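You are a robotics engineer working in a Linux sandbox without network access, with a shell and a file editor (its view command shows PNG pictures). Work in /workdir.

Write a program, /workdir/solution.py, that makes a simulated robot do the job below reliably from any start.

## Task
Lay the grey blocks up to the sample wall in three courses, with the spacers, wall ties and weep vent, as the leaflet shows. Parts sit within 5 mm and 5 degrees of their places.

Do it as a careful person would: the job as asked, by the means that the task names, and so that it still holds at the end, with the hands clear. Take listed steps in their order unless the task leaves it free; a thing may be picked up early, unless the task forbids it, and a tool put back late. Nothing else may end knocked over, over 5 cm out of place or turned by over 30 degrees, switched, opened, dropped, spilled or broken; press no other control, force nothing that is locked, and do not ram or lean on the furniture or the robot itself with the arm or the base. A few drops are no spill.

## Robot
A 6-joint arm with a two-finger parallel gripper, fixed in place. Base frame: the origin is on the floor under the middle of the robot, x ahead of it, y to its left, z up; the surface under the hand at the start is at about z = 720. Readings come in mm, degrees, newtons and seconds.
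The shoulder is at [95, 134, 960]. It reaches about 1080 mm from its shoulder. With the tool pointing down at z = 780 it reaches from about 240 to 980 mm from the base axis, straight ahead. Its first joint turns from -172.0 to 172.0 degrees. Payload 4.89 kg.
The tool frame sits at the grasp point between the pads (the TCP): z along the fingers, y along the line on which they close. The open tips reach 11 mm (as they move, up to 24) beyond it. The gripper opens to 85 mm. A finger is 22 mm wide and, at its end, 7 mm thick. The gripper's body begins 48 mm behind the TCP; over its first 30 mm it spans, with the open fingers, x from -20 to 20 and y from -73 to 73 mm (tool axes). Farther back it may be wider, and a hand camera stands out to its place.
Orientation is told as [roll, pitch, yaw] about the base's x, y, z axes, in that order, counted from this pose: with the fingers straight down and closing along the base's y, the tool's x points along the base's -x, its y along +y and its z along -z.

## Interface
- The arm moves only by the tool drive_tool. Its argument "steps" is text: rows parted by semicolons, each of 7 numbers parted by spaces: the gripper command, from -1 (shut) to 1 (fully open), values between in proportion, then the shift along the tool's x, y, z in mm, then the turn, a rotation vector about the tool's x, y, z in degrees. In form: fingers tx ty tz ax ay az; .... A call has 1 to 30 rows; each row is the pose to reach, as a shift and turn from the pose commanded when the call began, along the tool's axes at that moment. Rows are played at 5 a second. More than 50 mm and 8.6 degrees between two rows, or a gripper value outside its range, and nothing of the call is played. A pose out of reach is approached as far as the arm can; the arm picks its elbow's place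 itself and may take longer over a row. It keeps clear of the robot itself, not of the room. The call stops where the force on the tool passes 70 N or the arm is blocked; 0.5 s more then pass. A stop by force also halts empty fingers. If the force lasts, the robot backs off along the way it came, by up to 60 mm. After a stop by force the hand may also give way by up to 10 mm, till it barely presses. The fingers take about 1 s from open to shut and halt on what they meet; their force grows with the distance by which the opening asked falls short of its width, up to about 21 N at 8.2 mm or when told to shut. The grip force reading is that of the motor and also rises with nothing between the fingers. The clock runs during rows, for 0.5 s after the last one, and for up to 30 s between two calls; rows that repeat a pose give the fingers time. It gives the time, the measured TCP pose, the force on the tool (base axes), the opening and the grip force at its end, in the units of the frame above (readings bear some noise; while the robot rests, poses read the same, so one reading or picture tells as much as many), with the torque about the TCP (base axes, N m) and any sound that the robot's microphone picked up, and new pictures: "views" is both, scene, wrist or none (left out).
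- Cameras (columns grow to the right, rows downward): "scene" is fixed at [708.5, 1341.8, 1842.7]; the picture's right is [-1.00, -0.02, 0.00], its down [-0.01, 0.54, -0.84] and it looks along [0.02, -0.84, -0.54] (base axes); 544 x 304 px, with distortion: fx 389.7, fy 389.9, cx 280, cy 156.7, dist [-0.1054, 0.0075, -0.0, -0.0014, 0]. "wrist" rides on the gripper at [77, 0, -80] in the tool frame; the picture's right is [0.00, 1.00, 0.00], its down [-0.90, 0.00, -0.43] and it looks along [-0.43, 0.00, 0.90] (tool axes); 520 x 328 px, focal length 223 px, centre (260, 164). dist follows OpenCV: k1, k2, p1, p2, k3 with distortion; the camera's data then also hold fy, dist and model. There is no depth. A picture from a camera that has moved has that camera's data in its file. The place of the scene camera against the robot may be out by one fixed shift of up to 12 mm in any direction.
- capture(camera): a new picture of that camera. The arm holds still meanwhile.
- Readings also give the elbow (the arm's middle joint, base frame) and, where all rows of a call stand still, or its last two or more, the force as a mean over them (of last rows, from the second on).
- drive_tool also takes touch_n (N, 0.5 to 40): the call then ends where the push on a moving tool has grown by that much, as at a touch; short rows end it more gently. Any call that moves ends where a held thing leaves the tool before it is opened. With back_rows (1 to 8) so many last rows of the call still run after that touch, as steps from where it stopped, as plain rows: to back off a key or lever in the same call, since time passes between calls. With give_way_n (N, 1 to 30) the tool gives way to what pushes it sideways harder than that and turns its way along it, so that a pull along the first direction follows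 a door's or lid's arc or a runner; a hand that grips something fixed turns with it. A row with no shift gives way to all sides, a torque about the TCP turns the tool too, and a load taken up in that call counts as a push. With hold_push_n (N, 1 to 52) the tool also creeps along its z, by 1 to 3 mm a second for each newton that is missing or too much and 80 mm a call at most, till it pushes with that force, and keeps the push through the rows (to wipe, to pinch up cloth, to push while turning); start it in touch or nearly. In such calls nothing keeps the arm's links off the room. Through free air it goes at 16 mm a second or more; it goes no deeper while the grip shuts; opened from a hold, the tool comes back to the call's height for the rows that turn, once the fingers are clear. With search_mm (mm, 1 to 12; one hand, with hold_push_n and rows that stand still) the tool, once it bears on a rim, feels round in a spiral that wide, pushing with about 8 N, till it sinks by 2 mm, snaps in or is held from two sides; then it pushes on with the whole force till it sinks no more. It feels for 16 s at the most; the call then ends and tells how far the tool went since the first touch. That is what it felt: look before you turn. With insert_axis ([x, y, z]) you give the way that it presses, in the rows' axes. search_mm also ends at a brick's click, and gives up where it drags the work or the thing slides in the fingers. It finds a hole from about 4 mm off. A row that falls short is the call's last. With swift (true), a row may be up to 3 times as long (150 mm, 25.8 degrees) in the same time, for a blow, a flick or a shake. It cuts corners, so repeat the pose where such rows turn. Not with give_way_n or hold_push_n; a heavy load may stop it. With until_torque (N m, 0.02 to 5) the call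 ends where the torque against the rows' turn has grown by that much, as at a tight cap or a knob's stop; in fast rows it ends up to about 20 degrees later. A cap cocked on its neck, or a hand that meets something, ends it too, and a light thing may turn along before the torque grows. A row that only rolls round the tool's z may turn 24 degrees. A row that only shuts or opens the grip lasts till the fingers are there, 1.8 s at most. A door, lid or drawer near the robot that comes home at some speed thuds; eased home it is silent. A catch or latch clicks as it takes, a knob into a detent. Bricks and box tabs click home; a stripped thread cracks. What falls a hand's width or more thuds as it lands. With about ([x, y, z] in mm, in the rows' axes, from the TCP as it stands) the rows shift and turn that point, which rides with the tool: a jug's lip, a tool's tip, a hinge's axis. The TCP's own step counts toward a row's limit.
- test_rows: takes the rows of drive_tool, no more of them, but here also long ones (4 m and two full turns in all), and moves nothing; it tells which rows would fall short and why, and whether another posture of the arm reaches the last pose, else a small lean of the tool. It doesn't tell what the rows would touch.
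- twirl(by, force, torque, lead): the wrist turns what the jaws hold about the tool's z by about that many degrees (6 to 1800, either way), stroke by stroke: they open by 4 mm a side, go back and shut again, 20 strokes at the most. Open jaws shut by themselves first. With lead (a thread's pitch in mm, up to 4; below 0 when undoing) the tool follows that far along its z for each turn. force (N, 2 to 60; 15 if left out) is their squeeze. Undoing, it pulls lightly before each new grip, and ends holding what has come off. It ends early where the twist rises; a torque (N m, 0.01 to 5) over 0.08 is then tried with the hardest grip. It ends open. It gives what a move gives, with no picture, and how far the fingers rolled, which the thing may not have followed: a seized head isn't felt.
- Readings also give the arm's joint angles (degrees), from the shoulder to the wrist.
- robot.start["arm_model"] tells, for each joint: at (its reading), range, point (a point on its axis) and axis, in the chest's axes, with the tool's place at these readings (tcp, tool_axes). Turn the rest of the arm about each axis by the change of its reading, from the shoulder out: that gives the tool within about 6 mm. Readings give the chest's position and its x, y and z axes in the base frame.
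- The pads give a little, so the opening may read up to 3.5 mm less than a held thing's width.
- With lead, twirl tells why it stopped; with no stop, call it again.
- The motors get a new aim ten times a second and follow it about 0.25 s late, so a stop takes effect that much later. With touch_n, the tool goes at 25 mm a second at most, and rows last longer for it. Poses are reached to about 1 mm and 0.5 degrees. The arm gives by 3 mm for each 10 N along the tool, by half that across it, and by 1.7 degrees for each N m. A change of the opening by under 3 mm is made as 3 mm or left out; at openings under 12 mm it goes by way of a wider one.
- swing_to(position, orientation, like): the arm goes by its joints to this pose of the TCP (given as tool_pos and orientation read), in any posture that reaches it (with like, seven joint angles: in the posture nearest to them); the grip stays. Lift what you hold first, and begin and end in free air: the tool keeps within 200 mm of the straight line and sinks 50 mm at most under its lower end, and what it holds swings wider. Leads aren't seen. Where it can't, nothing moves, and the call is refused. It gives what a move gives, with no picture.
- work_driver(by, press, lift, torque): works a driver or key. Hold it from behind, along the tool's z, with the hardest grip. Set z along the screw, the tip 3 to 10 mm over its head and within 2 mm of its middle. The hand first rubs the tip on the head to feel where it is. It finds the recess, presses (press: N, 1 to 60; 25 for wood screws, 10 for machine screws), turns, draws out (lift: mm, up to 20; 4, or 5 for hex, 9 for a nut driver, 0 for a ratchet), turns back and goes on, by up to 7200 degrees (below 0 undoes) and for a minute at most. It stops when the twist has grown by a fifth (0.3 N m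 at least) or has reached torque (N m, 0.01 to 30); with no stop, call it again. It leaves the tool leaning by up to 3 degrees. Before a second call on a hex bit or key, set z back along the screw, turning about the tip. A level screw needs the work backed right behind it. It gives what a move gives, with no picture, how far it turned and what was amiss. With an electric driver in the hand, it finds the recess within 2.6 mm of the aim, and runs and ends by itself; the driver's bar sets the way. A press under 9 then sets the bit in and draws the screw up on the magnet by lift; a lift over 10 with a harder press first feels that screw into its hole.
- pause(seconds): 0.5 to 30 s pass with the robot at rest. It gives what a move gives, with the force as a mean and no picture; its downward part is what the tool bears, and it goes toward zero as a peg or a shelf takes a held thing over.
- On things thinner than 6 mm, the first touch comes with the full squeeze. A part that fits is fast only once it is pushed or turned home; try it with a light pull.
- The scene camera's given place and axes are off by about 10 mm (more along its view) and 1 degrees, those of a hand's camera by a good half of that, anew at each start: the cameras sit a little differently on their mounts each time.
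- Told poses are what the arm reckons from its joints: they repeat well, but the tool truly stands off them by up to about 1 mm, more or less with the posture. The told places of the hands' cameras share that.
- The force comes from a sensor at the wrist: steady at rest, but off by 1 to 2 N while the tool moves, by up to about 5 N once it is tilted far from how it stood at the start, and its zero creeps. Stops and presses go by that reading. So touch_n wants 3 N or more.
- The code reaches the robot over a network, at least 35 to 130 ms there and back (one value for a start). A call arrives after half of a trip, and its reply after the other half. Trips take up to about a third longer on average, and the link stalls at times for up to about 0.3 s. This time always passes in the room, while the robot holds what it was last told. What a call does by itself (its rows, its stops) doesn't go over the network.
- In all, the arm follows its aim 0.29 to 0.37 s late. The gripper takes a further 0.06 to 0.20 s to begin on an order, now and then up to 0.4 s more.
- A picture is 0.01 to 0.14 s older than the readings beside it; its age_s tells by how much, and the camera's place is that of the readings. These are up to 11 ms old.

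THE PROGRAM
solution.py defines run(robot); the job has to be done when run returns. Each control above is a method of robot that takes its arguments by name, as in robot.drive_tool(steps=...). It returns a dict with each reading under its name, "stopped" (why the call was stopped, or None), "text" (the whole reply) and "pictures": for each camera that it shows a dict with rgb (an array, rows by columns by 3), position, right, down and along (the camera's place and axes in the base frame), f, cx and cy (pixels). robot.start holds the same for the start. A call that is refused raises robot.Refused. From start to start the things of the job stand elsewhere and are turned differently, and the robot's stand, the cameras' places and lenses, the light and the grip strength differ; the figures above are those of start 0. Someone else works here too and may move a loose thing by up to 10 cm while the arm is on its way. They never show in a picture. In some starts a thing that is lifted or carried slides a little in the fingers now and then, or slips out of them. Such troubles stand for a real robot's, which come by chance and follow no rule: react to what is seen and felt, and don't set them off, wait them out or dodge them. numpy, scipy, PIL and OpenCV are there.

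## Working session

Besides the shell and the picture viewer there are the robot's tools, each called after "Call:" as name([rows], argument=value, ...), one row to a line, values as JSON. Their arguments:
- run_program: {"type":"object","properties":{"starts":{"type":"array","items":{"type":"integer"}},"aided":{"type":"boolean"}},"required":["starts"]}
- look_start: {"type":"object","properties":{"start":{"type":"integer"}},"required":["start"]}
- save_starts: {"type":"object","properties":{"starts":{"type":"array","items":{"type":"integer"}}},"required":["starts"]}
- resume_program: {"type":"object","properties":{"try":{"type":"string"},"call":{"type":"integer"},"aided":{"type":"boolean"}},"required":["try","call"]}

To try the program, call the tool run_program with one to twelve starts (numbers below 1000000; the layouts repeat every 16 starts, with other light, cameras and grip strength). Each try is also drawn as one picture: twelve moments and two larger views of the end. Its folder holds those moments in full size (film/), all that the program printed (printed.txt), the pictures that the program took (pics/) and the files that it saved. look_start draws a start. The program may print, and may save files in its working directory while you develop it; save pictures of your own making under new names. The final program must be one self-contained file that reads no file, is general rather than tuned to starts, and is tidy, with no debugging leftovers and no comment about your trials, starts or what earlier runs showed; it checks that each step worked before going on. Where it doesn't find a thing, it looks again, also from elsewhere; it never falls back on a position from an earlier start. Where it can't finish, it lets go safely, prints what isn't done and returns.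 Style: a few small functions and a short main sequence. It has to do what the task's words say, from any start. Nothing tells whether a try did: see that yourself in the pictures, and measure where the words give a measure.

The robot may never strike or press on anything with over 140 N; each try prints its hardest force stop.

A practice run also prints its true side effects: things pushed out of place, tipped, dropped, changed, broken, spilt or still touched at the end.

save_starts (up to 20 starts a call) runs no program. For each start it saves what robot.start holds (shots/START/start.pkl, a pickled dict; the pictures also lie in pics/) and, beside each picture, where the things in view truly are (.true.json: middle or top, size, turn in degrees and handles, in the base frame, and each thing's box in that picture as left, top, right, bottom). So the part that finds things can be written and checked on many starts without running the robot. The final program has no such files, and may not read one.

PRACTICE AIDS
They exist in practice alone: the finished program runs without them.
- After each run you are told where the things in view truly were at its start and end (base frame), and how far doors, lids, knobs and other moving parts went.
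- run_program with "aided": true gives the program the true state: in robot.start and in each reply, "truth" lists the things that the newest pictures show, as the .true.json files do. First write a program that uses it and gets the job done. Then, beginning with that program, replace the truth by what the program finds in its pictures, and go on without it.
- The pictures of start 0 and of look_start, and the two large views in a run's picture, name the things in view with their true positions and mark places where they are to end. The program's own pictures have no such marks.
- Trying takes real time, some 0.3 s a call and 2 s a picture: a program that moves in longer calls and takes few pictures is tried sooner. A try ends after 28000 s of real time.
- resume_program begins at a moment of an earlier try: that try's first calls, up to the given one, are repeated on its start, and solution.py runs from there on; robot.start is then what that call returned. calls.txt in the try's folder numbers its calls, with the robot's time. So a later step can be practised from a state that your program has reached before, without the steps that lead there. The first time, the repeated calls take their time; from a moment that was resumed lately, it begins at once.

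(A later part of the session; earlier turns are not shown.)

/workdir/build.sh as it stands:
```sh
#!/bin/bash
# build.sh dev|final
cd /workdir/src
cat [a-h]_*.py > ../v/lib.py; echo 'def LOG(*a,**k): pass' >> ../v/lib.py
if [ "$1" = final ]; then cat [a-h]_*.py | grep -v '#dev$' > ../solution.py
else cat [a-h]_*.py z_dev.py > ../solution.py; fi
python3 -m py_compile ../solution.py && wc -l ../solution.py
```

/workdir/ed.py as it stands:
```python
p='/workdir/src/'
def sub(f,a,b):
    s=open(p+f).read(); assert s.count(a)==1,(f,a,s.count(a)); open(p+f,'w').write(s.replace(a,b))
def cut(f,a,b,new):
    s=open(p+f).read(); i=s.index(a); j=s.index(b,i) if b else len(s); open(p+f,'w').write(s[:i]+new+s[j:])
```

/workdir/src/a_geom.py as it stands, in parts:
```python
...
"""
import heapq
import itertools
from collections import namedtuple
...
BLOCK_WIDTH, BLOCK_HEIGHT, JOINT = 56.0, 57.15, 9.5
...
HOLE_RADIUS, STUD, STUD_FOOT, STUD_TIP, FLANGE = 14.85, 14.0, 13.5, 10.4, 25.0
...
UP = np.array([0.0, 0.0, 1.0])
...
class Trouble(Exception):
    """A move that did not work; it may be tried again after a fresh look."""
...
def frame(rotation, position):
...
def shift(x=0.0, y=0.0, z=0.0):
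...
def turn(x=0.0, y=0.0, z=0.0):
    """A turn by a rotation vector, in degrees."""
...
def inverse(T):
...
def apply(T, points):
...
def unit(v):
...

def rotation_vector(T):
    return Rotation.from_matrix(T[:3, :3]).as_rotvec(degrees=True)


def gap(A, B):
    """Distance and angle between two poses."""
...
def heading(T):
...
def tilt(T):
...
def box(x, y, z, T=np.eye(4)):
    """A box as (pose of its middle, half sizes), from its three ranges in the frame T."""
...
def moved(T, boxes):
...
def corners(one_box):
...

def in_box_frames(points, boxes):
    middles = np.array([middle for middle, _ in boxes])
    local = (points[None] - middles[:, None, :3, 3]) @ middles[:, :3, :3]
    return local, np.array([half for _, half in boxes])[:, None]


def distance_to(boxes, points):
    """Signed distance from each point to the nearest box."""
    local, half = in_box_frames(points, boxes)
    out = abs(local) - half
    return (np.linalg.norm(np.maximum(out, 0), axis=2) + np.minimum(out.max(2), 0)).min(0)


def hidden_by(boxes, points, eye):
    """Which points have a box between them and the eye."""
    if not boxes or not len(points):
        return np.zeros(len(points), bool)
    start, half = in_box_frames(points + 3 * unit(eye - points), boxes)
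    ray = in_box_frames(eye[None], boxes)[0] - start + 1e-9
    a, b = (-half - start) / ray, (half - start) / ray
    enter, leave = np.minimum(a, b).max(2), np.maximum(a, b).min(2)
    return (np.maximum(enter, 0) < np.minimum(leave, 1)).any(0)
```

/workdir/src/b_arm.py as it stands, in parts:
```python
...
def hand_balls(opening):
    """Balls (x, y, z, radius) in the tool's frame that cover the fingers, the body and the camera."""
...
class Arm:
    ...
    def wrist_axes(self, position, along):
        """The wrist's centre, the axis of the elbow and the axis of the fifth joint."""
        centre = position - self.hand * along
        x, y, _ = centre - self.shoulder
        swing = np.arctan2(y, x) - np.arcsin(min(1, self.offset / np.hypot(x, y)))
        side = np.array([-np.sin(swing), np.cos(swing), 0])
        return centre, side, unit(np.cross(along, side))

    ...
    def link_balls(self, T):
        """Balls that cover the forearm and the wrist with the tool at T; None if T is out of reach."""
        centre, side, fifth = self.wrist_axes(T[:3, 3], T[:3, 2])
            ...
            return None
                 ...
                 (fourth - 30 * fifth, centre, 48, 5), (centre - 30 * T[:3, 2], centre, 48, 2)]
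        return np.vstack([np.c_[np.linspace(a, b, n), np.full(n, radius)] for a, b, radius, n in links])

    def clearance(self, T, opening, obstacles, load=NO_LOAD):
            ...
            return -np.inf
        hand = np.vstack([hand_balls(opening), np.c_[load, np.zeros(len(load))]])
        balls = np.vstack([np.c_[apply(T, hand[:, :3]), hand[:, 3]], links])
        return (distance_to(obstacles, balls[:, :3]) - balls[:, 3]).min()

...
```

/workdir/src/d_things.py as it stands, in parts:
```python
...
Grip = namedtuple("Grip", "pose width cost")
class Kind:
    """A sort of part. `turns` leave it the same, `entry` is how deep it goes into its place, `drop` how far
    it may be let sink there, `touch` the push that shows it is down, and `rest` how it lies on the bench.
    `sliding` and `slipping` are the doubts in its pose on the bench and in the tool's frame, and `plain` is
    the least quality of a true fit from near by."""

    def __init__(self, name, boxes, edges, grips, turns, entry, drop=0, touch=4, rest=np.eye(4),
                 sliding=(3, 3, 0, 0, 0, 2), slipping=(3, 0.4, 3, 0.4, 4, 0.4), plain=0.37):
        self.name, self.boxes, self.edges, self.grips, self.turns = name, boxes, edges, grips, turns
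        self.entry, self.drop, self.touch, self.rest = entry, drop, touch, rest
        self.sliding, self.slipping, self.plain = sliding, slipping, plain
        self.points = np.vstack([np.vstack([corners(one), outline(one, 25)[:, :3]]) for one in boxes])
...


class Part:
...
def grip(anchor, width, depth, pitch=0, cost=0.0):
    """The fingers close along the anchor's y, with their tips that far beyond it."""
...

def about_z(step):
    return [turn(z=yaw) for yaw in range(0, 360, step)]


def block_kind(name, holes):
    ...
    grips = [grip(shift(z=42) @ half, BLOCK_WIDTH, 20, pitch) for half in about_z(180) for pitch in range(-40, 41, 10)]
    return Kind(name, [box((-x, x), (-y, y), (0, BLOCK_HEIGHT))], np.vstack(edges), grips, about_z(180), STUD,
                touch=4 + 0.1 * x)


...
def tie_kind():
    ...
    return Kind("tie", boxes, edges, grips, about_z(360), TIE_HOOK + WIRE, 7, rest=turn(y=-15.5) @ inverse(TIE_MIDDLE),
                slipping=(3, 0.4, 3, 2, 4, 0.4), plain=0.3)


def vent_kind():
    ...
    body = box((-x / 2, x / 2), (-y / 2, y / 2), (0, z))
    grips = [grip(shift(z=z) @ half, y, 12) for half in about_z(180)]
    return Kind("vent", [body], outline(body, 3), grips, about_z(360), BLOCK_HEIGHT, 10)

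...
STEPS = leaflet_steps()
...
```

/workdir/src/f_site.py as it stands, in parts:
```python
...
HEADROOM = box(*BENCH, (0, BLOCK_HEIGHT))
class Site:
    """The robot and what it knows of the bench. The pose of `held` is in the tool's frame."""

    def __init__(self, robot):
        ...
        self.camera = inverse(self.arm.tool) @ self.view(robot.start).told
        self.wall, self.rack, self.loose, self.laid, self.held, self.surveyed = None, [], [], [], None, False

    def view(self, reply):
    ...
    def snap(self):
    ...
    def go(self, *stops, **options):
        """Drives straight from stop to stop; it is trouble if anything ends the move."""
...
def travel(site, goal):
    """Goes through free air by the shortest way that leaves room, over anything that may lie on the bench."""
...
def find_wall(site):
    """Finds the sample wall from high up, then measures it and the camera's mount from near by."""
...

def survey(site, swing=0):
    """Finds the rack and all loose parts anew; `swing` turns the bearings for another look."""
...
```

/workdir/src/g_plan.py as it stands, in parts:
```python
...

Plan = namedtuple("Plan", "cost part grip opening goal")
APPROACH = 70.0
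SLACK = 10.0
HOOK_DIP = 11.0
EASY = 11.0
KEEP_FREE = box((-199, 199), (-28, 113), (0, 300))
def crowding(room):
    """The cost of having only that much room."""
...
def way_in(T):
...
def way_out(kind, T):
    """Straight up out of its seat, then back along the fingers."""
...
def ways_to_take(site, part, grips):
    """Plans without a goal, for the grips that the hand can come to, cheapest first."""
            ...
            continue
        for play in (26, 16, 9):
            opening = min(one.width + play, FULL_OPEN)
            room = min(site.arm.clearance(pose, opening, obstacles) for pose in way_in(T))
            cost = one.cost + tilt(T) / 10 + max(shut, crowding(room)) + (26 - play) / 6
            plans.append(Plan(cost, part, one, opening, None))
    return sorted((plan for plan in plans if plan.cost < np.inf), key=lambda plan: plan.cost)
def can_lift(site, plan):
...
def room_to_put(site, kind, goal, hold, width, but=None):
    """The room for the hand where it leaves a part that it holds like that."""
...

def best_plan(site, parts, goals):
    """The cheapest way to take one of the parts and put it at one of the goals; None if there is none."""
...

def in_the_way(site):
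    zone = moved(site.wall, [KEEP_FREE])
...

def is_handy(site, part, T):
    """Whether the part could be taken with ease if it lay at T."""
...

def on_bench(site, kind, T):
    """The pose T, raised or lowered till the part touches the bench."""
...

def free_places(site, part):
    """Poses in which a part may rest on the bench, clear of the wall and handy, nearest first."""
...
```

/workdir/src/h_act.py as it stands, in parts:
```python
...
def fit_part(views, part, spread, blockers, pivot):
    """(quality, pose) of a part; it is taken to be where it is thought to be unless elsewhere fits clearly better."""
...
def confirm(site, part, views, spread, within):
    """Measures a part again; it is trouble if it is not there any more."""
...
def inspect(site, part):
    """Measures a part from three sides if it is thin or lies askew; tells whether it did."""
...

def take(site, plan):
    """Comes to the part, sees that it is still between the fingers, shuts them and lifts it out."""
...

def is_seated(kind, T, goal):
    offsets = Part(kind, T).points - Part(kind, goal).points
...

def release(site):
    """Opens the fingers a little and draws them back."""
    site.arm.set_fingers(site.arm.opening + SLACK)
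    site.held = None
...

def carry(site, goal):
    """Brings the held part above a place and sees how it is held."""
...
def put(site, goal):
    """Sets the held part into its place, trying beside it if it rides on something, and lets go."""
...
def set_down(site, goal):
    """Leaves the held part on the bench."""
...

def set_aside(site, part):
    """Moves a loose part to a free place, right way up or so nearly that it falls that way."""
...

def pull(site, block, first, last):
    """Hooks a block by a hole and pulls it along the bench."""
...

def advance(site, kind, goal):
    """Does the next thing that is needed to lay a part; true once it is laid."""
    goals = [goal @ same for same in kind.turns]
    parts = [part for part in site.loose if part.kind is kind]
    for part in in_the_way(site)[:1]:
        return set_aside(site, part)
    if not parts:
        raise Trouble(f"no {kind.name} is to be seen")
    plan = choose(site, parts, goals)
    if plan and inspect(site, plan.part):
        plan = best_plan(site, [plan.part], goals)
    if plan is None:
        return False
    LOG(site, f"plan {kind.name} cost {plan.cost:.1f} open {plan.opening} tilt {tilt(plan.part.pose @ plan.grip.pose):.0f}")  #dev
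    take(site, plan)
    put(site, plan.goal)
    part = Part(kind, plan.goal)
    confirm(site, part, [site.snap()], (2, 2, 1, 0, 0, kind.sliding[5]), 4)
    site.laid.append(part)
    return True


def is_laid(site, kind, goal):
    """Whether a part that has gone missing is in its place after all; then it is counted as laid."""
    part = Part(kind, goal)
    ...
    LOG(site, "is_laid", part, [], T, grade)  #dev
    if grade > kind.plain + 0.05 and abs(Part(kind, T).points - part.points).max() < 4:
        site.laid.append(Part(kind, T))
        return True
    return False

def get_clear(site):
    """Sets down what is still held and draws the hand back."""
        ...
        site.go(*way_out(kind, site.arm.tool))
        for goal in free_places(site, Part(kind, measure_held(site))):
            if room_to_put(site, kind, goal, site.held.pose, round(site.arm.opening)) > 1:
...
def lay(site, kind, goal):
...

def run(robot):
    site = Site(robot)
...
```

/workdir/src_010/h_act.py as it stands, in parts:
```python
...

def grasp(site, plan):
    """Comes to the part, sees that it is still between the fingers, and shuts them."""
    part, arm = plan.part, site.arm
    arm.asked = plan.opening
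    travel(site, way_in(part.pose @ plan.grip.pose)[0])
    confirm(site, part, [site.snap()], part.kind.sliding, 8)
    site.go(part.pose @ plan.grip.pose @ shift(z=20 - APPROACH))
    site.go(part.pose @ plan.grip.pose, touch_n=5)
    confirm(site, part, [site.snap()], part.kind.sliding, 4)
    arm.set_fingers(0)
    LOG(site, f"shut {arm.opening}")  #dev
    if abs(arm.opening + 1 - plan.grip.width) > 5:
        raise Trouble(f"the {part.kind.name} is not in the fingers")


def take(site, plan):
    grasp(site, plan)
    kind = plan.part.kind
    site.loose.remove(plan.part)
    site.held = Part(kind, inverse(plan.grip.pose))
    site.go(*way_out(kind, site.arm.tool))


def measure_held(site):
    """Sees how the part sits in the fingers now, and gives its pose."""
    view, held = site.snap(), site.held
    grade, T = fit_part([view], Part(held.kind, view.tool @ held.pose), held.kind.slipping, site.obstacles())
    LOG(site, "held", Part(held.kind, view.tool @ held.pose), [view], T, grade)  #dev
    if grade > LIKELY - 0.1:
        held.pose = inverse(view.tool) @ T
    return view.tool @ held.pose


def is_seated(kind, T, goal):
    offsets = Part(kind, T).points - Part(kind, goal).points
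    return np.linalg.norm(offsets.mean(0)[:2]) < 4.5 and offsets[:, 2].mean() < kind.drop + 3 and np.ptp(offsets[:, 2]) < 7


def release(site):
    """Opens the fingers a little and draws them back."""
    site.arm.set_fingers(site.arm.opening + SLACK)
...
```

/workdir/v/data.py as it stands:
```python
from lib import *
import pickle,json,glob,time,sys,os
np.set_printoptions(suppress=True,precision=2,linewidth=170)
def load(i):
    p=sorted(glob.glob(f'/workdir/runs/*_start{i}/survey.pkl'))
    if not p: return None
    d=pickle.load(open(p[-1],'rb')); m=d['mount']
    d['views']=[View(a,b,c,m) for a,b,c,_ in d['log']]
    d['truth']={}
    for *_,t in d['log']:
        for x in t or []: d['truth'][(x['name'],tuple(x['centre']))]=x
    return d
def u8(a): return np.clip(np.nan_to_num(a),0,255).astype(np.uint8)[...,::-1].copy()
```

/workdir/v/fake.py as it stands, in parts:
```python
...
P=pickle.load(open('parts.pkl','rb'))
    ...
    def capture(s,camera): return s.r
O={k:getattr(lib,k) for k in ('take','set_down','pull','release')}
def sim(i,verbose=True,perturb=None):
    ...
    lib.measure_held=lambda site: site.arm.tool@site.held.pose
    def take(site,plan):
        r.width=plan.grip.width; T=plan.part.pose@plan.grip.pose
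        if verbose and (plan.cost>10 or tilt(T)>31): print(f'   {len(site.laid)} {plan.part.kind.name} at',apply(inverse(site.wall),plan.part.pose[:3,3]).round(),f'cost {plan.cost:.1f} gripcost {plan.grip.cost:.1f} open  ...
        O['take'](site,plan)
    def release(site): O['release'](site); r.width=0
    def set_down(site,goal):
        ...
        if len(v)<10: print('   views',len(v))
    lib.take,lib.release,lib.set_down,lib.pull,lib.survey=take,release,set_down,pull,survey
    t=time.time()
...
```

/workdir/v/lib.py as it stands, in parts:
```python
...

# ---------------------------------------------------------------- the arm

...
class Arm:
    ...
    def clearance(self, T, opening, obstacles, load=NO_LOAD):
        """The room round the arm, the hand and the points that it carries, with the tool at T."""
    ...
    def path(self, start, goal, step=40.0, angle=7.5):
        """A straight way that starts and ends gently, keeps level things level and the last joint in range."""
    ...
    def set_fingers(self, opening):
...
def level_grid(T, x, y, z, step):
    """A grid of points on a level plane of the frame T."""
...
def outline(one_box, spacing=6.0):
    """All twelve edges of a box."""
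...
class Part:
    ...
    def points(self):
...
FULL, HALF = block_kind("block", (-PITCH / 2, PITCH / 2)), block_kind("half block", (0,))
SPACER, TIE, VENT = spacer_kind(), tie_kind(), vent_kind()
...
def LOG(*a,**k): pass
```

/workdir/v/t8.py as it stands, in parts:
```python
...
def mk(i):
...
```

View /workdir/v/a.png

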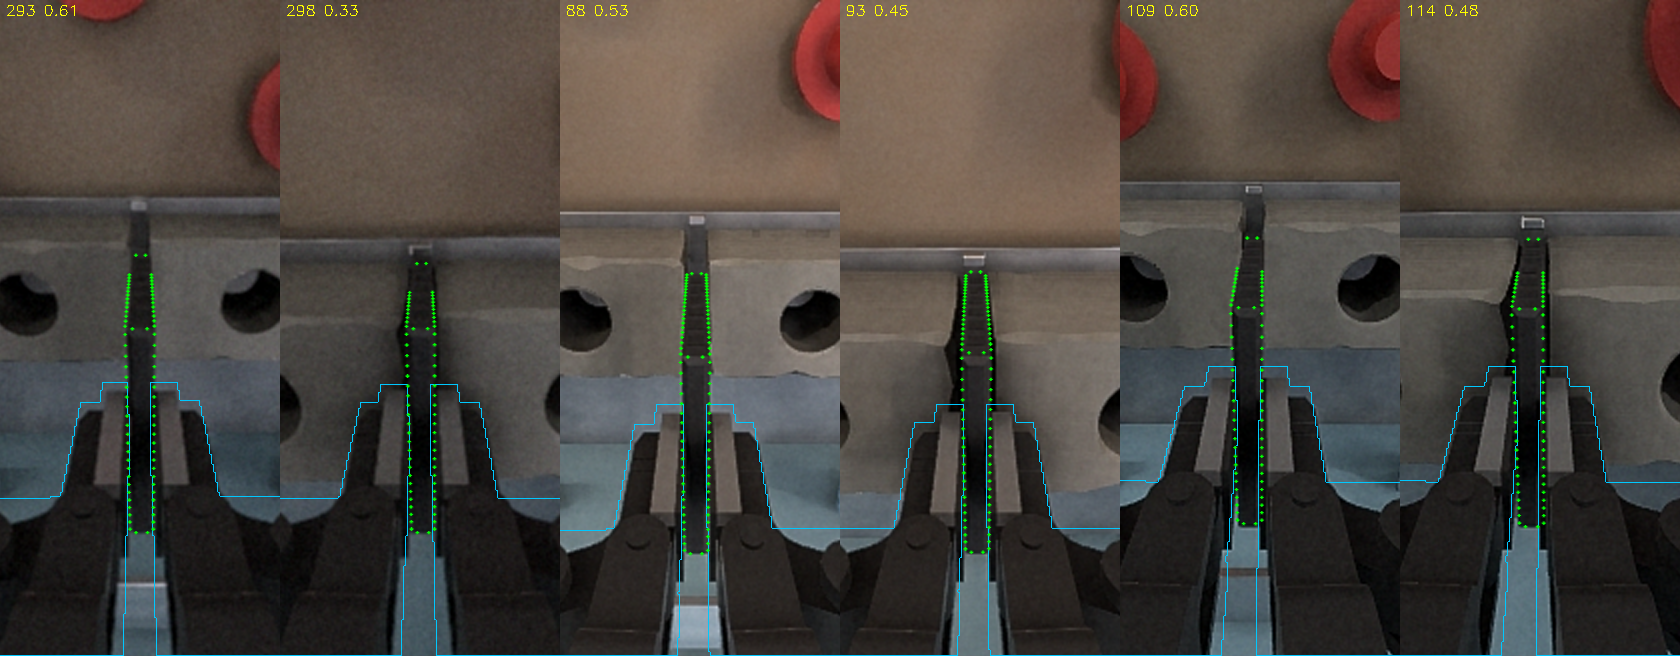

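```bash
cd /workdir && cp -r src src_015 && python3 - <<'E'
from ed import *
sub('a_geom.py','import heapq\n','import copy\nimport heapq\n')
# --- things
sub('d_things.py','''    `sliding` and `slipping` are the doubts in its pose on the bench and in the tool's frame, and `plain` is
    the least quality of a true fit from near by."""''','''    `sliding` and `slipping` are the doubts in its pose on the bench and in the tool's frame, `plain` is the
    least quality of a true fit from near by, and `slants` are grips that can only slide it."""''')
sub('d_things.py','slipping=(3, 0.4, 3, 0.4, 4, 0.4), plain=0.37):','slipping=(3, 0.4, 3, 0.4, 4, 0.4), plain=0.3, slants=()):')
sub('d_things.py','self.sliding, self.slipping, self.plain = sliding, slipping, plain','self.sliding, self.slipping, self.plain, self.slants = sliding, slipping, plain, slants')
sub('d_things.py','''def about_z(step):''','''def slant(x, pitch, roll, flip):
    """A leaning grip on a block: one pad bears on its far top edge, the other fingertip on its near side."""
    far, beyond = np.copysign(0.5, roll), 12 + 11 * abs(np.sin(np.radians(pitch)))
    width = (BLOCK_WIDTH + beyond * abs(np.sin(np.radians(roll)))) / np.cos(np.radians(roll))
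    anchor = shift(x, far * BLOCK_WIDTH, BLOCK_HEIGHT) @ turn(x=roll) @ shift(0, -far * width, -beyond)
    return Grip(grip(anchor, width, 0, pitch).pose @ flip, width, 4 + abs(pitch) / 10 + abs(roll) / 5)


def about_z(step):''')
sub('d_things.py','''    return Kind(name, [box((-x, x), (-y, y), (0, BLOCK_HEIGHT))], np.vstack(edges), grips, about_z(180), STUD,
                touch=4 + 0.1 * x)''','''    slants = [slant(end * (x - 17), pitch, roll, flip) for end in (-1, -0.5, 0, 0.5, 1) for flip in about_z(180)
              for pitch in range(-30, 31, 15) for roll in range(-30, 31, 10) if end * pitch > -10]
    return Kind(name, [box((-x, x), (-y, y), (0, BLOCK_HEIGHT))], np.vstack(edges), grips, about_z(180), STUD,
                touch=4 + 0.1 * x, slants=slants)''')
sub('d_things.py','slipping=(3, 0.4, 3, 2, 4, 0.4), plain=0.3)','slipping=(3, 0.4, 3, 2, 4, 0.4), plain=0.27)')
sub('d_things.py','''    grips = [grip(shift(z=z) @ half, y, 12) for half in about_z(180)]
    return Kind("vent", [body], outline(body, 3), grips, about_z(360), BLOCK_HEIGHT, 10)''','''    grips = [grip(shift(z=z) @ half, y, depth, cost=12 - depth) for half in about_z(180) for depth in (12, 3.5)]
    return Kind("vent", [body], outline(body, 3), grips, about_z(360), BLOCK_HEIGHT, 10,
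                slipping=(1.5, 0.4, 0.7, 0.4, 0.5, 0.4))''')
# --- site
sub('f_site.py','''self.held, self.surveyed = None, [], [], [], None, False''','''self.held, self.surveyed = None, [], [], [], None, False
        self.tried = []''')
sub('f_site.py','''The pose of `held` is in the tool's frame."""''','''The pose of `held` is in the tool's frame;
    `tried` lists the tool's poses of all grips so far."""''')
# --- plan
sub('g_plan.py','Plan = namedtuple("Plan", "cost part grip opening goal")','Plan = namedtuple("Plan", "cost part grip opening goal action", defaults=(None, "lay"))')
sub('g_plan.py','HOOK_DIP = 11.0\n','')
sub('g_plan.py','''        for play in (26, 16, 9):''','''        failures = sum(max(gap(T, old)) < 12 for old in site.tried if abs(old - T).max() < 12)
        for play in (26, 16, 9):''')
sub('g_plan.py','''max(shut, crowding(room)) + (26 - play) / 6
            plans.append(Plan(cost, part, one, opening, None))''','''max(shut, crowding(room)) + (26 - play) / 6 + 4 * failures
            plans.append(Plan(cost, part, one, opening))''')
cut('g_plan.py','def best_plan','def in_the_way','''def best_plan(site, part, goals):
    """The cheapest way to take the part and put it at one of the goals."""
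    best = NO_PLAN
    for plan in ways_to_take(site, part, part.kind.grips) if goals else ():
        if plan.cost >= best.cost:
            break
        one = plan.grip
        for goal in goals if can_lift(site, plan) else ():
            room = room_to_put(site, part.kind, goal, inverse(one.pose), one.width, part)
            twist = site.arm.roll(goal @ one.pose) - site.arm.roll(part.pose @ one.pose)
            cost = plan.cost + max(crowding(room) - 4, 0) + abs(twist) / 180 + tilt(goal @ one.pose) / 30
            if cost < best.cost:
                best = plan._replace(cost=cost, goal=goal)
    return best


''')
sub('g_plan.py','APPROACH = 70.0','NO_PLAN = Plan(np.inf, None, None, None)\nAPPROACH = 70.0')
cut('g_plan.py','def is_handy','def on_bench','''def taking_cost(site, part, dearest=np.inf):
    plans = ways_to_take(site, part, [one for one in part.kind.grips if one.cost < dearest])
    return next((plan.cost for plan in plans if can_lift(site, plan)), np.inf)


def imagined(site, **changes):
    other = copy.copy(site)
    vars(other).update(changes)
    return other


''')
cut('g_plan.py','def free_places',None,'''def free_places(site, part, attitudes):
    """Poses, turned like one of the attitudes, in which a part lies free and handy on the bench; nearest first."""
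    spots = level_grid(site.wall, (-480, 481), (-170, 251), 0, 30).reshape(-1, 3)
    without = imagined(site, loose=[other for other in site.loose if other is not part])
    obstacles, zone, bench = without.obstacles(), moved(site.wall, [KEEP_FREE]), moved(site.wall, [HEADROOM])
    for place in sorted(spots, key=lambda point: np.linalg.norm(point - part.pose[:3, 3])):
        for attitude in attitudes:
            there = Part(part.kind, on_bench(site, part.kind, frame(attitude[:3, :3], place)))
            footprint = there.points * [1, 1, 0] + (site.wall[2, 3] + 28) * UP
            if distance_to(obstacles, footprint).min() > 20 and distance_to(bench, footprint).max() < -20 \\
                    and distance_to(zone, footprint).min() > 45 and taking_cost(without, there, 4.5) < EASY - 3:
                yield there.pose


def resting_places(site, part):
    return free_places(site, part, [site.wall @ yaw @ part.kind.rest for yaw in about_z(90)])


def aside_plan(site, part):
    """A way to move a part to a free place, right way up or turned so far that it falls that way."""
    if taking_cost(site, part) == np.inf:
        return NO_PLAN
    places = list(itertools.islice(resting_places(site, part), 24))
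    for roll in (0, 30, -30):
        plan = best_plan(site, part, [on_bench(site, part.kind, T @ turn(x=roll)) for T in places])
        if plan.part:
            return plan._replace(cost=plan.cost + 4, action="set aside")
    return NO_PLAN


def slide_plan(site, block):
    """A way to slide a block that cannot be lifted where it lies to where it can."""
    obstacles, takes = site.obstacles(block), ways_to_take(site, block, block.kind.slants)[:15]
    beside = [one for one in obstacles if corners(one)[:, 2].max() > site.wall[2, 3] + 1]
    least, best = min(distance_to(beside, block.points).min() - 1, 8), NO_PLAN
    goals = free_places(site, block, [block.pose @ turn(z=yaw) for yaw in (0, -25, 25)]) if takes else ()
    for plan, goal in itertools.product(takes, itertools.islice(goals, 20)):
        way = site.arm.path(block.pose @ plan.grip.pose, goal @ plan.grip.pose, step=15)
        load, cost = apply(inverse(plan.grip.pose), block.kind.points), plan.cost + len(way) / 5
        if cost < best.cost and all(distance_to(beside, apply(T, load)).min() > least for T in way) \\
                and all(site.arm.clearance(T, plan.opening, obstacles) > 1.5 for T in way + way_in(way[-1])):
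            best = plan._replace(cost=cost, goal=goal, action="slide")
    return best


def plan_for(site, part, goals):
    """A way to lay the part, or else to bring it to where it can be laid from."""
    plan = best_plan(site, part, goals)
    if plan.cost > EASY and part.kind.slants:
        plan = min(plan, slide_plan(site, part), key=lambda plan: plan.cost)
    return plan if plan.part else aside_plan(site, part)


def choose(site, parts, goals):
    """The plan for the part that would lose most by waiting, as the growing wall bars the way to it."""
    def gain(plan):
        last = max(index for index, (kind, _) in enumerate(STEPS) if kind is plan.part.kind)
        later = imagined(site, loose=[], laid=[Part(kind, site.wall @ T) for kind, T in STEPS[:last]])
        return min(taking_cost(later, plan.part), 30) - 1.2 * plan.cost
    plans = [plan for part in parts if (plan := plan_for(site, part, goals)).part]
    return max(plans, key=gain, default=NO_PLAN)
''')
# --- act
cut('h_act.py','def take(','def is_seated','''def grasp(site, plan):
    """Comes to the part, sees that it is still between the fingers and shuts them."""
    part, arm, kind = plan.part, site.arm, plan.part.kind
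    site.tried.append(part.pose @ plan.grip.pose)
    arm.asked = plan.opening
    travel(site, way_in(part.pose @ plan.grip.pose)[0])
    confirm(site, part, [site.snap()], kind.sliding, 8)
    site.go(part.pose @ plan.grip.pose @ shift(z=20 - APPROACH))
    site.go(part.pose @ plan.grip.pose, touch_n=5)
    confirm(site, part, [site.snap()], kind.sliding, 4)
    arm.set_fingers(0)
    LOG(site, f"shut {arm.opening} of {plan.grip.width:.0f}")  #dev
    if not min(plan.grip.width, BLOCK_WIDTH) - 6 < arm.opening < plan.grip.width + 5:
        raise Trouble(f"the {kind.name} is not in the fingers")


def take(site, plan):
    """Grasps the part and lifts it out."""
    grasp(site, plan)
    part, arm = plan.part, site.arm
    off = inverse(arm.tool) @ part.pose @ plan.grip.pose
    site.loose.remove(part)
    site.held = Part(part.kind, shift(off[0, 3], 0, off[2, 3]) @ turn(y=rotation_vector(off)[1]) @ inverse(plan.grip.pose))
    site.go(*way_out(part.kind, arm.tool))


def slide(site, plan):
    """Grasps a block and draws it along the bench."""
    grasp(site, plan)
    site.go(plan.goal @ plan.grip.pose, touch_n=30)
    release(site, plan.opening)
    plan.part.pose = plan.goal
    confirm(site, plan.part, [site.snap()], (5, 5, 0, 0, 0, 4), 20)


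def measure_held(site):
    """Sees how the part sits in the fingers now, and gives its pose; it may have swung round between the pads."""
    view, held = site.snap(), site.held

    def fit(pitch):
        hold = turn(y=pitch * held.kind.slipping[4]) @ held.pose
        return fit_part([view], Part(held.kind, view.tool @ hold), held.kind.slipping, site.obstacles(), inverse(hold))
    grade, T = fit(0)
    if grade < held.kind.plain + 0.08:
        grade, T = max([(grade, T)] + [(more - 0.08, U) for more, U in map(fit, (-3, 3, -6, 6, -10, 10))],
                       key=lambda found: found[0])
    LOG(site, "held", Part(held.kind, view.tool @ held.pose), [view], T, grade)  #dev
    if grade > held.kind.plain:
        held.pose = inverse(view.tool) @ T
    return view.tool @ held.pose


''')
cut('h_act.py','def release','def carry','''def release(site, opening=None):
    """Opens the fingers a little and draws them back."""
    site.arm.set_fingers(opening or site.arm.opening + SLACK)
    site.held = None
    site.go(site.arm.tool @ shift(z=-APPROACH))


''')
cut('h_act.py','def set_aside','def is_laid','''def advance(site, kind, goal):
    """Does the next thing that is needed to lay a part, first clearing the wall's ground; true once it is laid."""
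    blocking = in_the_way(site)
    parts = blocking or [part for part in site.loose if part.kind is kind]
    goals = [goal @ same for same in kind.turns if [part.kind for part in blocking] in ([], [kind])]
    plan = choose(site, parts, goals)
    if plan.part and inspect(site, plan.part):
        plan = plan_for(site, plan.part, goals)
    if not plan.part:
        raise Trouble(f"the {parts[0].kind.name} cannot be taken" if parts else f"no {kind.name} is to be seen")
    LOG(site, f"plan {plan.action} {plan.part.kind.name} {apply(inverse(site.wall), plan.part.pose[:3, 3]).round()} cost {plan.cost:.1f} open {plan.opening:.0f} tilt {tilt(plan.part.pose @ plan.grip.pose):.0f} to {apply(inverse(site.wall), plan.goal[:3, 3]).round()}")  #dev
    if plan.action == "slide":
        return slide(site, plan)
    take(site, plan)
    if plan.action == "set aside":
        return set_down(site, plan.goal)
    put(site, plan.goal)
    part = Part(kind, plan.goal)
    confirm(site, part, [site.snap()], (2, 2, 1, 0, 0, kind.sliding[5]), 4)
    site.laid.append(part)
    return True


''')
sub('h_act.py','''    release(site)
    site.loose.append(part)''','''    release(site)
    site.loose.append(part)
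    site.surveyed = abs(goal[2, 1]) < 0.1''')
sub('h_act.py','''    if grade > kind.plain + 0.05 and abs(Part(kind, T).points - part.points).max() < 4:
        site.laid.append(Part(kind, T))
        return True
    return False''','''    seated = abs(Part(kind, T).points - part.points).max() < 4
    if grade > kind.plain + 0.1:
        (site.laid if seated else site.loose).append(Part(kind, T))
        return seated''')
sub('h_act.py','for goal in free_places(site, Part(kind, measure_held(site))):','for goal in resting_places(site, Part(kind, measure_held(site))):')
cut('h_act.py','def run(',None,'''def withdraw(site):
    """Lets go of whatever is held and takes the hand up out of the way."""
    for _ in range(3):
        try:
            get_clear(site)
            return travel(site, shift(z=100) @ site.arm.tool)
        except Trouble as trouble:
            print(f"drawing back: {trouble}")


def run(robot):
    site = Site(robot)
    try:
        find_wall(site)
        for kind, place in STEPS:
            lay(site, kind, site.wall @ place)
    except Trouble as trouble:
        print(f"stopped: {trouble}; not laid:", ", ".join(kind.name for kind, _ in STEPS[len(site.laid):]))
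    if site.wall is not None:
        withdraw(site)
''')
E
./build.sh dev; cd v; python3 - <<'E'
s=open('fake.py').read()
s=s.replace("('take','set_down','pull','release')","('grasp','set_down','slide','release')")
s=s.replace("def take(site,plan):","def grasp(site,plan):").replace("O['take']","O['grasp']").replace("{len(site.laid)} {plan.part","{len(site.laid)} {plan.action} {plan.part")
s=s.replace("def release(site): O['release'](site); r.width=0","def release(site,*a): O['release'](site,*a); r.width=0")
i=s.index("    def pull("); j=s.index("    def survey")
s=s[:i]+'''    def slide(site,plan):
        a=inverse(site.wall)@plan.part.pose; O['slide'](site,plan); c=inverse(site.wall)@plan.goal; G=plan.grip.pose
        print('   slide',len(site.laid),plan.part.kind.name,a[:2,3].round(),round(heading(a)),'->',c[:2,3].round(),round(heading(c)),'roll',round(np.degrees(np.arcsin(G[2,1]))),'x',round(G[0,3]))
'''+s[j:]
s=s.replace("lib.take,lib.release,lib.set_down,lib.pull,lib.survey=take,release,set_down,pull,survey","lib.grasp,lib.release,lib.set_down,lib.slide,lib.survey=grasp,release,set_down,slide,survey")
open('fake.py','w').write(s)
E
(timeout 570 python3 fake.py 0 3 4 5 > o1.txt 2>&1 & timeout 570 python3 fake.py 7 10 2 6 > o2.txt 2>&1; wait); cat o1.txt o2.txt
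```

```text
1351 ../solution.py
   aside spacer [ 420. -140.    0.]
   7 lay tie at [248.  22.  33.] cost 12.9 gripcost 6.0 open 63 tilt 21
   8 lay tie at [394. 301.  32.] cost 13.4 gripcost 6.0 open 63 tilt 21
   10 slide half block at [315. 286.   0.] cost 13.8 gripcost 8.0 open 73 tilt 20
   slide 10 half block [315. 286.] 83 -> [330. 250.] 83 roll 20 x -15
   16 lay tie at [246.  97.  33.] cost 23.0 gripcost 15.0 open 14 tilt 21
looking again: the block cannot be taken
looking again: the block cannot be taken
looking again: the block cannot be taken
looking again: the block cannot be taken
looking again: the block cannot be taken
looking again: the block cannot be taken
looking again: the block cannot be taken
looking again: the block cannot be taken
looking again: the block cannot be taken
looking again: the block cannot be taken
looking again: the block cannot be taken
looking again: the block cannot be taken
   FAILED the block could not be laid
0 laid 18 rows 2816 338s
   slide 9 block [-298.  274.] 77 -> [-330.  220.] 77 roll 0 x -85
   9 slide block at [-438.  261.    0.] cost 16.0 gripcost 7.0 open 65 tilt 30
   slide 9 block [-438.  261.] 99 -> [-450.  130.] 99 roll 0 x -90
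7 laid 19 rows 1805 309s
```

```bash
cd /workdir/v && cat > t9.py <<'E'
from t8 import *
import cProfile,pstats
site=mk(0); W=inverse(site.wall)
site.loose=[p for p in site.loose if p.kind is not SPACER or True]
b=min([p for p in site.loose if p.kind is FULL],key=lambda p:np.linalg.norm((W@p.pose)[:2,3]-[-377,243]))
print([(p.kind.name,(W@p.pose)[:2,3].round().tolist(),round(heading(W@p.pose))) for p in site.loose if p.kind is FULL])
pr=cProfile.Profile(); pr.enable()
takes=ways_to_take(site,b,FULL.slants); print([(round(t.cost,1),t.grip.pose[:3,3].round(),t.opening) for t in takes])
print([(W@T)[:2,3].round().tolist() for T in itertools.islice(free_places(site,b,[b.pose@turn(z=y) for y in (0,-25,25)]),20)])
pr.disable(); pstats.Stats(pr).sort_stats('tottime').print_stats(12)
E
python3 t9.py | cut -c1-400
```

```text
[('block', [-404.0, -25.0], 4), ('block', [-426.0, -126.0], 177), ('block', [268.0, -166.0], 4), ('block', [-390.0, 81.0], 4), ('block', [-377.0, 243.0], 0)]
[(np.float64(14.1), array([45., -3., 48.]), 85.0), (np.float64(15.8), array([45., -3., 48.]), np.float64(80.99782478310922)), (np.float64(15.8), array([80., -5., 43.]), 85.0), (np.float64(16.9), array([45., -3., 48.]), np.float64(73.99782478310922)), (np.float64(17.5), array([80., -5., 43.]), 85.0), (np.float64(18.7), array([80., -5., 43.]), np.float64(80.59143337951359))]
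[[-330.0, 190.0]]
         245535 function calls (245389 primitive calls) in 0.878 seconds

   Ordered by: internal time
   List reduced from 190 to 12 due to restriction <12>

   ncalls  tottime  percall  cumtime  percall filename:lineno(function)
     9483    0.470    0.000    0.470    0.000 {method 'reduce' of 'numpy.ufunc' objects}
     1653    0.098    0.000    0.132    0.000 /workdir/v/lib.py:118(in_box_frames)
     1653    0.082    0.000    0.710    0.000 /workdir/v/lib.py:124(distance_to)
     6847    0.036    0.000    0.036    0.000 {built-in method numpy.array}
     3071    0.012    0.000    0.012    0.000 /workdir/v/lib.py:73(apply)
        2    0.011    0.005    0.700    0.350 /workdir/v/lib.py:1019(free_places)
      688    0.008    0.000    0.042    0.000 /workdir/v/lib.py:196(wrist_axes)
```

```bash
cd /workdir && python3 - <<'E'
from ed import *
cut('a_geom.py','def in_box_frames','# ---------------------------------------------------------------- the arm','''def in_box_frames(points, boxes):
    """The points in each box's frame and the boxes' half sizes, indexed by axis, box and point."""
    middles, halves = (np.array(column, np.float32) for column in zip(*boxes))
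    axes = middles[:, :3, :3].transpose(2, 0, 1)
    local = axes.reshape(-1, 3) @ np.float32(points).T
    return local.reshape(3, len(boxes), -1) - (axes * middles[:, :3, 3]).sum(2)[..., None], halves.T[..., None]


def distance_to(boxes, points):
    """Signed distance from each point to the nearest box."""
    local, half = in_box_frames(points, boxes)
    out = abs(local) - half
    return (np.sqrt((np.maximum(out, 0) ** 2).sum(0)) + np.minimum(out.max(0), 0)).min(0)


def hidden_by(boxes, points, eye):
    """Which points have a box between them and the eye."""
    if not boxes or not len(points):
        return np.zeros(len(points), bool)
    start, half = in_box_frames(points + 3 * unit(eye - points), boxes)
    ray = in_box_frames(eye[None], boxes)[0] - start + 1e-9
    a, b = (-half - start) / ray, (half - start) / ray
    enter, leave = np.minimum(a, b).max(0), np.maximum(a, b).min(0)
    return (np.maximum(enter, 0) < np.minimum(leave, 1)).any(0)


''')
E
./build.sh dev; cd v; cat > t9.py <<'E'
from t8 import *
import cProfile,pstats
site=mk(0); W=inverse(site.wall)
b=min([p for p in site.loose if p.kind is FULL],key=lambda p:np.linalg.norm((W@p.pose)[:2,3]-[-377,243]))
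site.loose=[p for p in site.loose if p.kind is not FULL or p is b]; site.laid=[Part(k,site.wall@T) for k,T in STEPS[:9]]
pr=cProfile.Profile(); pr.enable()
takes=ways_to_take(site,b,FULL.slants); print([(round(t.cost,1),t.grip.pose[:3,3].round(),t.opening) for t in takes])
G=list(itertools.islice(free_places(site,b,[b.pose@turn(z=y) for y in (0,-25,25)]),20))
pr.disable(); pstats.Stats(pr).sort_stats('tottime').print_stats(8)
ob=site.obstacles(b); p=takes[0]
for g in G:
    way=site.arm.path(b.pose@p.grip.pose,g@p.grip.pose,step=15)
    print((W@g)[:2,3].round(),round(heading(W@g)),[round(float(site.arm.clearance(T,p.opening,ob)),1) for T in way+way_in(way[-1])])
E
python3 t9.py | cut -c1-300
```

```text
1351 ../solution.py
[(np.float64(14.1), array([45., -3., 48.]), 85.0), (np.float64(15.8), array([45., -3., 48.]), np.float64(80.99782478310922)), (np.float64(15.8), array([80., -5., 43.]), 85.0), (np.float64(16.9), array([45., -3., 48.]), np.float64(73.99782478310922)), (np.float64(17.5), array([80., -5., 43.]), 85.0),
         889876 function calls (888170 primitive calls) in 3.232 seconds

   Ordered by: internal time
   List reduced from 189 to 8 due to restriction <8>

   ncalls  tottime  percall  cumtime  percall filename:lineno(function)
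    14855    1.709    0.000    1.709    0.000 {method 'reduce' of 'numpy.ufunc' objects}
     1294    0.405    0.000    0.441    0.000 /workdir/v/lib.py:118(in_box_frames)
     1294    0.311    0.000    2.604    0.002 /workdir/v/lib.py:124(distance_to)
     3447    0.050    0.000    0.050    0.000 {built-in method builtins.abs}


[-360.  190.] -25 [9.0, 18.6, 18.6, 18.6, 18.6, 18.6, 18.6, 61.7, 47.3, 36.7, 18.6]
[-330.  190.] 0 [3.3, 5.5, 11.6, 6.1, -0.6, -3.1, -3.1, 21.4, 2.7, -1.3, -3.1]
[-390.  160.] -25 [10.4, 18.6, 18.6, 18.6, 18.6, 18.6, 18.6, 18.6, 18.6, 82.1, 54.9, 36.7, 18.6]
[-360.  160.] 0 [6.8, 14.7, 18.6, 18.6, 18.6, 18.6, 18.6, 18.6, 38.9, 31.1, 31.5, 18.6]
[-360.  160.] -25 [8.7, 18.6, 18.6, 18.6, 18.6, 18.6, 18.6, 18.6, 18.6, 68.7, 54.9, 36.7, 18.6]
[-390.  130.] 0 [8.7, 18.6, 18.6, 18.6, 18.6, 18.6, 18.6, 18.6, 18.6, 18.6, 69.7, 54.9, 36.7, 18.6]
[-390.  130.] -25 [9.9, 18.6, 18.6, 18.6, 18.6, 18.6, 18.6, 18.6, 18.6, 18.6, 18.6, 82.1, 54.9, 36.7, 18.6]
[-360.  130.] 0 [7.1, 15.7, 18.6, 18.6, 18.6, 18.6, 18.6, 18.6, 18.6, 18.6, 48.7, 36.2, 35.8, 18.6]
[-360.  130.] -25 [8.6, 18.6, 18.6, 18.6, 18.6, 18.6, 18.6, 18.6, 18.6, 18.6, 18.6, 67.7, 54.9, 36.7, 18.6]
[-360.  130.] 25 [6.0, 10.7, 17.7, 18.6, 18.6, 18.6, 18.6, 18.6, 18.6, 25.0, 18.7, 18.1, 18.6]
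[-420.  130.] -25 [10.6, 18.6, 18.6, 18.6, 18.6, 18.6, 18.6, 18.6, 18.6, 18.6, 18.6, 18.6, 82.1, 54.9, 36.7, 18.6]
[-390.  100.] 0 [8.6, 18.6, 18.6, 18.6, 18.6, 18.6, 18.6, 18.6, 18.6, 18.6, 18.6, 18.6, 82.1, 54.9, 36.7, 18.6]
[-390.  100.] -25 [9.6, 18.6, 18.6, 18.6, 18.6, 18.6, 18.6, 18.6, 18.6, 18.6, 18.6, 18.6, 18.6, 82.1, 54.9, 36.7, 18.6]
[-390.  100.] 25 [7.9, 15.6, 18.6, 18.6, 18.6, 18.6, 18.6, 18.6, 18.6, 18.6, 18.6, 51.0, 49.2, 36.7, 18.6]
[-360.  100.] 0 [7.4, 16.3, 18.6, 18.6, 18.6, 18.6, 18.6, 18.6, 18.6, 18.6, 18.6, 18.6, 64.9, 50.7, 36.7, 18.6]
[-360.  100.] -25 [8.5, 18.6, 18.6, 18.6, 18.6, 18.6, 18.6, 18.6, 18.6, 18.6, 18.6, 18.6, 18.6, 71.4, 54.9, 36.7, 18.6]
[-360.  100.] 25 [6.5, 12.5, 18.6, 18.6, 18.6, 18.6, 18.6, 18.6, 18.6, 18.6, 18.6, 31.5, 22.6, 22.7, 18.6]
[-420.  100.] 0 [9.9, 18.6, 18.6, 18.6, 18.6, 18.6, 18.6, 18.6, 18.6, 18.6, 18.6, 18.6, 82.1, 54.9, 36.7, 18.6]
[-420.  100.] -25 [10.2, 18.6, 18.6, 18.6, 18.6, 18.6, 18.6, 18.6, 18.6, 18.6, 18.6, 18.6, 18.6, 18.6, 82.1, 54.9, 36.7, 18.6]
[-390.   70.] 0 [8.5, 18.6, 18.6, 18.6, 18.6, 18.6, 18.6, 18.6, 18.6, 18.6, 18.6, 18.6, 18.6, 18.6, 82.1, 54.9, 36.7, 18.6]Traceback (most recent call last):
  File "<stdin>", line 2, in <module>
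  File "/workdir/ed.py", line 5, in cut
    s=open(p+f).read(); i=s.index(a); j=s.index(b,i) if b else len(s); open(p+f,'w').write(s[:i]+new+s[j:])
                                        ~~~~~~~^^^^^
ValueError: substring not found
```

```bash
cd /workdir && python3 - <<'E'
from ed import *
cut('a_geom.py','def in_box_frames',None,'''def in_box_frames(points, boxes):
    """The points in each box's frame and the boxes' half sizes, indexed by axis, box and point."""
    middles, halves = (np.array(column, np.float32) for column in zip(*boxes))
    axes = middles[:, :3, :3].transpose(2, 0, 1)
    local = axes.reshape(-1, 3) @ np.float32(points).T
    return local.reshape(3, len(boxes), -1) - (axes * middles[:, :3, 3]).sum(2)[..., None], halves.T[..., None]


def distance_to(boxes, points):
    """Signed distance from each point to the nearest box."""
    local, half = in_box_frames(points, boxes)
    out = abs(local) - half
    return (np.sqrt((np.maximum(out, 0) ** 2).sum(0)) + np.minimum(out.max(0), 0)).min(0)


def hidden_by(boxes, points, eye):
    """Which points have a box between them and the eye."""
    if not boxes or not len(points):
        return np.zeros(len(points), bool)
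    start, half = in_box_frames(points + 3 * unit(eye - points), boxes)
    ray = in_box_frames(eye[None], boxes)[0] - start + 1e-9
    a, b = (-half - start) / ray, (half - start) / ray
    enter, leave = np.minimum(a, b).max(0), np.maximum(a, b).min(0)
    return (np.maximum(enter, 0) < np.minimum(leave, 1)).any(0)
''')
cut('g_plan.py','def choose',None,'''def choose(site, parts, goals):
    """The plan for the part that would lose most by waiting, as the growing wall bars the way to it,
    or that lies nearest to one for which there is no plan yet."""
    def gain(plan):
        last = max(index for index, (kind, _) in enumerate(STEPS) if kind is plan.part.kind)
        later = imagined(site, loose=[], laid=[Part(kind, site.wall @ T) for kind, T in STEPS[:last]])
        apart = min((gap(plan.part.pose, part.pose)[0] for part in stuck), default=0)
        return min(taking_cost(later, plan.part), 30) - 1.2 * plan.cost - apart / 20
    plans = [plan_for(site, part, goals) for part in parts]
    stuck = [part for part, plan in zip(parts, plans) if not plan.part]
    return max((plan for plan in plans if plan.part), key=gain, default=NO_PLAN)
''')
E
./build.sh dev; cd v; python3 t9.py | cut -c1-200 | head -16; head -5 ../src/b_arm.py; env | grep -i thread
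```

```text
1355 ../solution.py
[(np.float64(14.1), array([45., -3., 48.]), 85.0), (np.float64(15.8), array([45., -3., 48.]), np.float64(80.99782478310922)), (np.float64(15.8), array([80., -5., 43.]), 85.0), (np.float64(16.9), array
         896346 function calls (894640 primitive calls) in 0.856 seconds

   Ordered by: internal time
   List reduced from 192 to 8 due to restriction <8>

   ncalls  tottime  percall  cumtime  percall filename:lineno(function)
     1294    0.111    0.000    0.272    0.000 /workdir/v/lib.py:126(distance_to)
     1294    0.060    0.000    0.115    0.000 /workdir/v/lib.py:118(in_box_frames)
    16149    0.054    0.000    0.054    0.000 {method 'reduce' of 'numpy.ufunc' objects}
    32577    0.050    0.000    0.050    0.000 {built-in method numpy.array}


# ---------------------------------------------------------------- the arm

NO_LOAD = np.zeros((0, 3))
```

```bash
cd /workdir && python3 - <<'E'
from ed import *
sub('a_geom.py','def rotation_vector','''def cross(a, b):
    return np.array([a[1] * b[2] - a[2] * b[1], a[2] * b[0] - a[0] * b[2], a[0] * b[1] - a[1] * b[0]])


def rotation_vector''')
s=open('src/b_arm.py').read().replace('np.cross(','cross('); open('src/b_arm.py','w').write(s)
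sub('b_arm.py','''        return np.vstack([np.c_[np.linspace(a, b, n), np.full(n, radius)] for a, b, radius, n in links])''',
'''        return np.vstack([np.outer(np.arange(n) / (n - 1), (*b - a, 0)) + (*a, radius) for a, b, radius, n in links])''')
sub('b_arm.py','''        hand = np.vstack([hand_balls(opening), np.c_[load, np.zeros(len(load))]])
        balls = np.vstack([np.c_[apply(T, hand[:, :3]), hand[:, 3]], links])
        return (distance_to(obstacles, balls[:, :3]) - balls[:, 3]).min()''','''        hand = hand_balls(opening)
        room = distance_to(obstacles, np.vstack([apply(T, load), apply(T, hand[:, :3]), links[:, :3]]))
        return (room - np.concatenate([np.zeros(len(load)), hand[:, 3], links[:, 3]])).min()''')
E
./build.sh dev; cd v; export OMP_NUM_THREADS=1 OPENBLAS_NUM_THREADS=1; (timeout 570 python3 fake.py 0 3 4 5 8 11 13 > o1.txt 2>&1 & timeout 570 python3 fake.py 10 2 6 7 14 15 > o2.txt 2>&1; wait); cat o1.txt o2.txt | uniq
```

```text
1359 ../solution.py
   aside spacer [ 420. -140.    0.]
   1 slide block at [-377.  243.    0.] cost 15.5 gripcost 9.5 open 85 tilt 25
   slide 1 block [-377.  243.] 0 -> [-360.  190.] -25 roll 20 x 45
   7 lay tie at [248.  22.  33.] cost 12.9 gripcost 6.0 open 63 tilt 21
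   8 lay tie at [394. 301.  32.] cost 13.4 gripcost 6.0 open 63 tilt 21
   10 slide half block at [315. 286.   0.] cost 13.8 gripcost 8.0 open 73 tilt 20
   slide 10 half block [315. 286.] 83 -> [330. 250.] 83 roll 20 x -15
   16 lay tie at [246.  97.  33.] cost 23.0 gripcost 15.0 open 14 tilt 21
0 laid 19 rows 1730 47s
   aside spacer [-240. -140.    0.]
   1 slide block at [-338.  270.    0.] cost 13.7 gripcost 9.0 open 85 tilt 31
   slide 1 block [-338.  270.] 117 -> [-300.  190.] 92 roll -10 x -89
3 laid 19 rows 1717 51s
   1 slide block at [-361.  231.    0.] cost 21.6 gripcost 10.0 open 85 tilt 30
   slide 1 block [-361.  231.] 177 -> [-420.   40.] -158 roll 30 x -80
   16 lay tie at [526. 217.  33.] cost 12.5 gripcost 9.0 open 63 tilt 25
4 laid 19 rows 1700 31s
   aside spacer [-150. -110.    0.]
   aside spacer [-120. -170.    0.]
   0 slide block at [-309.  232.    0.] cost 20.1 gripcost 8.0 open 73 tilt 20
   slide 0 block [-309.  232.] 143 -> [-330.  190.] 168 roll 20 x -80
5 laid 19 rows 1850 51s
   aside spacer [-300.  -80.    0.]
   1 slide block at [-318.  221.    0.] cost 13.8 gripcost 9.5 open 85 tilt 25
   slide 1 block [-318.  221.] 175 -> [-360.  130.] 175 roll 20 x -5
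   15 lay spacer at [235. 218.   0.] cost 21.0 gripcost 8.8 open 76 tilt 44
8 laid 19 rows 1784 35s
   1 slide block at [-368.  226.    0.] cost 13.4 gripcost 9.5 open 85 tilt 25
   slide 1 block [-368.  226.] 59 -> [-330.  190.] 84 roll 20 x -45
11 laid 19 rows 1607 34s
   aside spacer [ -60. -140.    0.]
   aside spacer [ 210. -170.    0.]
   slide 0 block [-351.  274.] 41 -> [-360.  250.] 66 roll 10 x -80
13 laid 19 rows 1849 48s
   0 set aside tie at [237.  49.  33.] cost 10.6 gripcost 6.0 open 63 tilt 5
   aside tie [390. 220.  32.]
looking again: the tie cannot be taken
   FAILED the tie could not be laid
10 laid 16 rows 2725 67s
   aside tie [480. 250.  32.]
   aside spacer [  -0. -110.    0.]
   aside spacer [-120. -110.    0.]
   8 lay tie at [349. 196.  34.] cost 17.3 gripcost 15.0 open 31 tilt 17
   16 lay tie at [492. 138.  47.] cost 15.0 gripcost 7.0 open 63 tilt 11
   18 lay block at [-386.  217.    0.] cost 10.2 gripcost 6.0 open 82 tilt 30
2 laid 19 rows 1954 66s
   15 lay spacer at [247. 216.   0.] cost 15.0 gripcost 8.8 open 76 tilt 44
   16 lay tie at [442. 134.  36.] cost 18.2 gripcost 15.0 open 21 tilt 4
   slide 17 block [-393.  -43.] 0 -> [-390.  -20.] 0 roll 0 x -80
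6 laid 19 rows 1711 35s
   slide 1 block [-298.  274.] 77 -> [-330.  220.] 77 roll 0 x -85
   1 slide block at [-438.  261.    0.] cost 16.0 gripcost 7.0 open 65 tilt 30
   slide 1 block [-438.  261.] 99 -> [-450.  130.] 99 roll 0 x -90
7 laid 19 rows 1771 36s
   aside tie [480. 250.  32.]
   0 slide block at [-338.  212.    0.] cost 10.9 gripcost 7.5 open 85 tilt 18
   slide 0 block [-338.  212.] 8 -> [-390.  160.] -17 roll 10 x 5
looking again: the spacer cannot be taken
   FAILED the spacer could not be laid
14 laid 15 rows 2635 36s
   aside spacer [ 210. -140.    0.]
   aside spacer [-180. -140.    0.]
   0 slide block at [-319.  226.    0.] cost 12.7 gripcost 7.5 open 85 tilt 18
   slide 0 block [-319.  226.] 163 -> [-330.  190.] 138 roll 10 x -5
   1 slide block at [-485.  135.    0.] cost 10.9 gripcost 7.5 open 85 tilt 18
   slide 1 block [-485.  135.] 88 -> [-360.  130.] 63 roll 10 x -85
15 laid 19 rows 1859 51s
```

```bash
cd /workdir/v && cat > t9.py <<'E'
from t8 import *
ims=[]
for i in (10,14,0,6,8,2):
    site=mk(i); W=inverse(site.wall); im=np.full((560,900,3),255,np.uint8)
    def px(P): P=apply(W,P); return np.c_[(P[:,0]+560)*0.7,(520-P[:,1])*0.7].astype(np.int32)
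    for b in site.obstacles()[::1]:
        top=corners(b)[:,2].max()-site.wall[2,3]
        cv2.polylines(im,[cv2.convexHull(px(corners(b)))],True,(0,0,0) if top<9 else (200,0,0) if top<70 else (0,0,220),1)
    for p in site.loose:
        if p.kind in (TIE,SPACER):
            c=taking_cost(imagined(site,loose=[q for q in site.loose if q.kind is not p.kind or q is p]),p)
            cv2.putText(im,f'{c:.0f}',tuple(map(int,px(p.points.mean(0)[None])[0])),0,0.45,(0,140,0),2)
    cv2.putText(im,f'{i} sh {apply(W,site.arm.shoulder).round()}',(10,20),0,0.6,(0,0,0),1)
    ims.append(im[:540,350:])
cv2.imwrite('a.png',np.vstack([np.hstack(ims[:3]),np.hstack(ims[3:])]))
E
python3 t9.py
```

```text
(no output)
```

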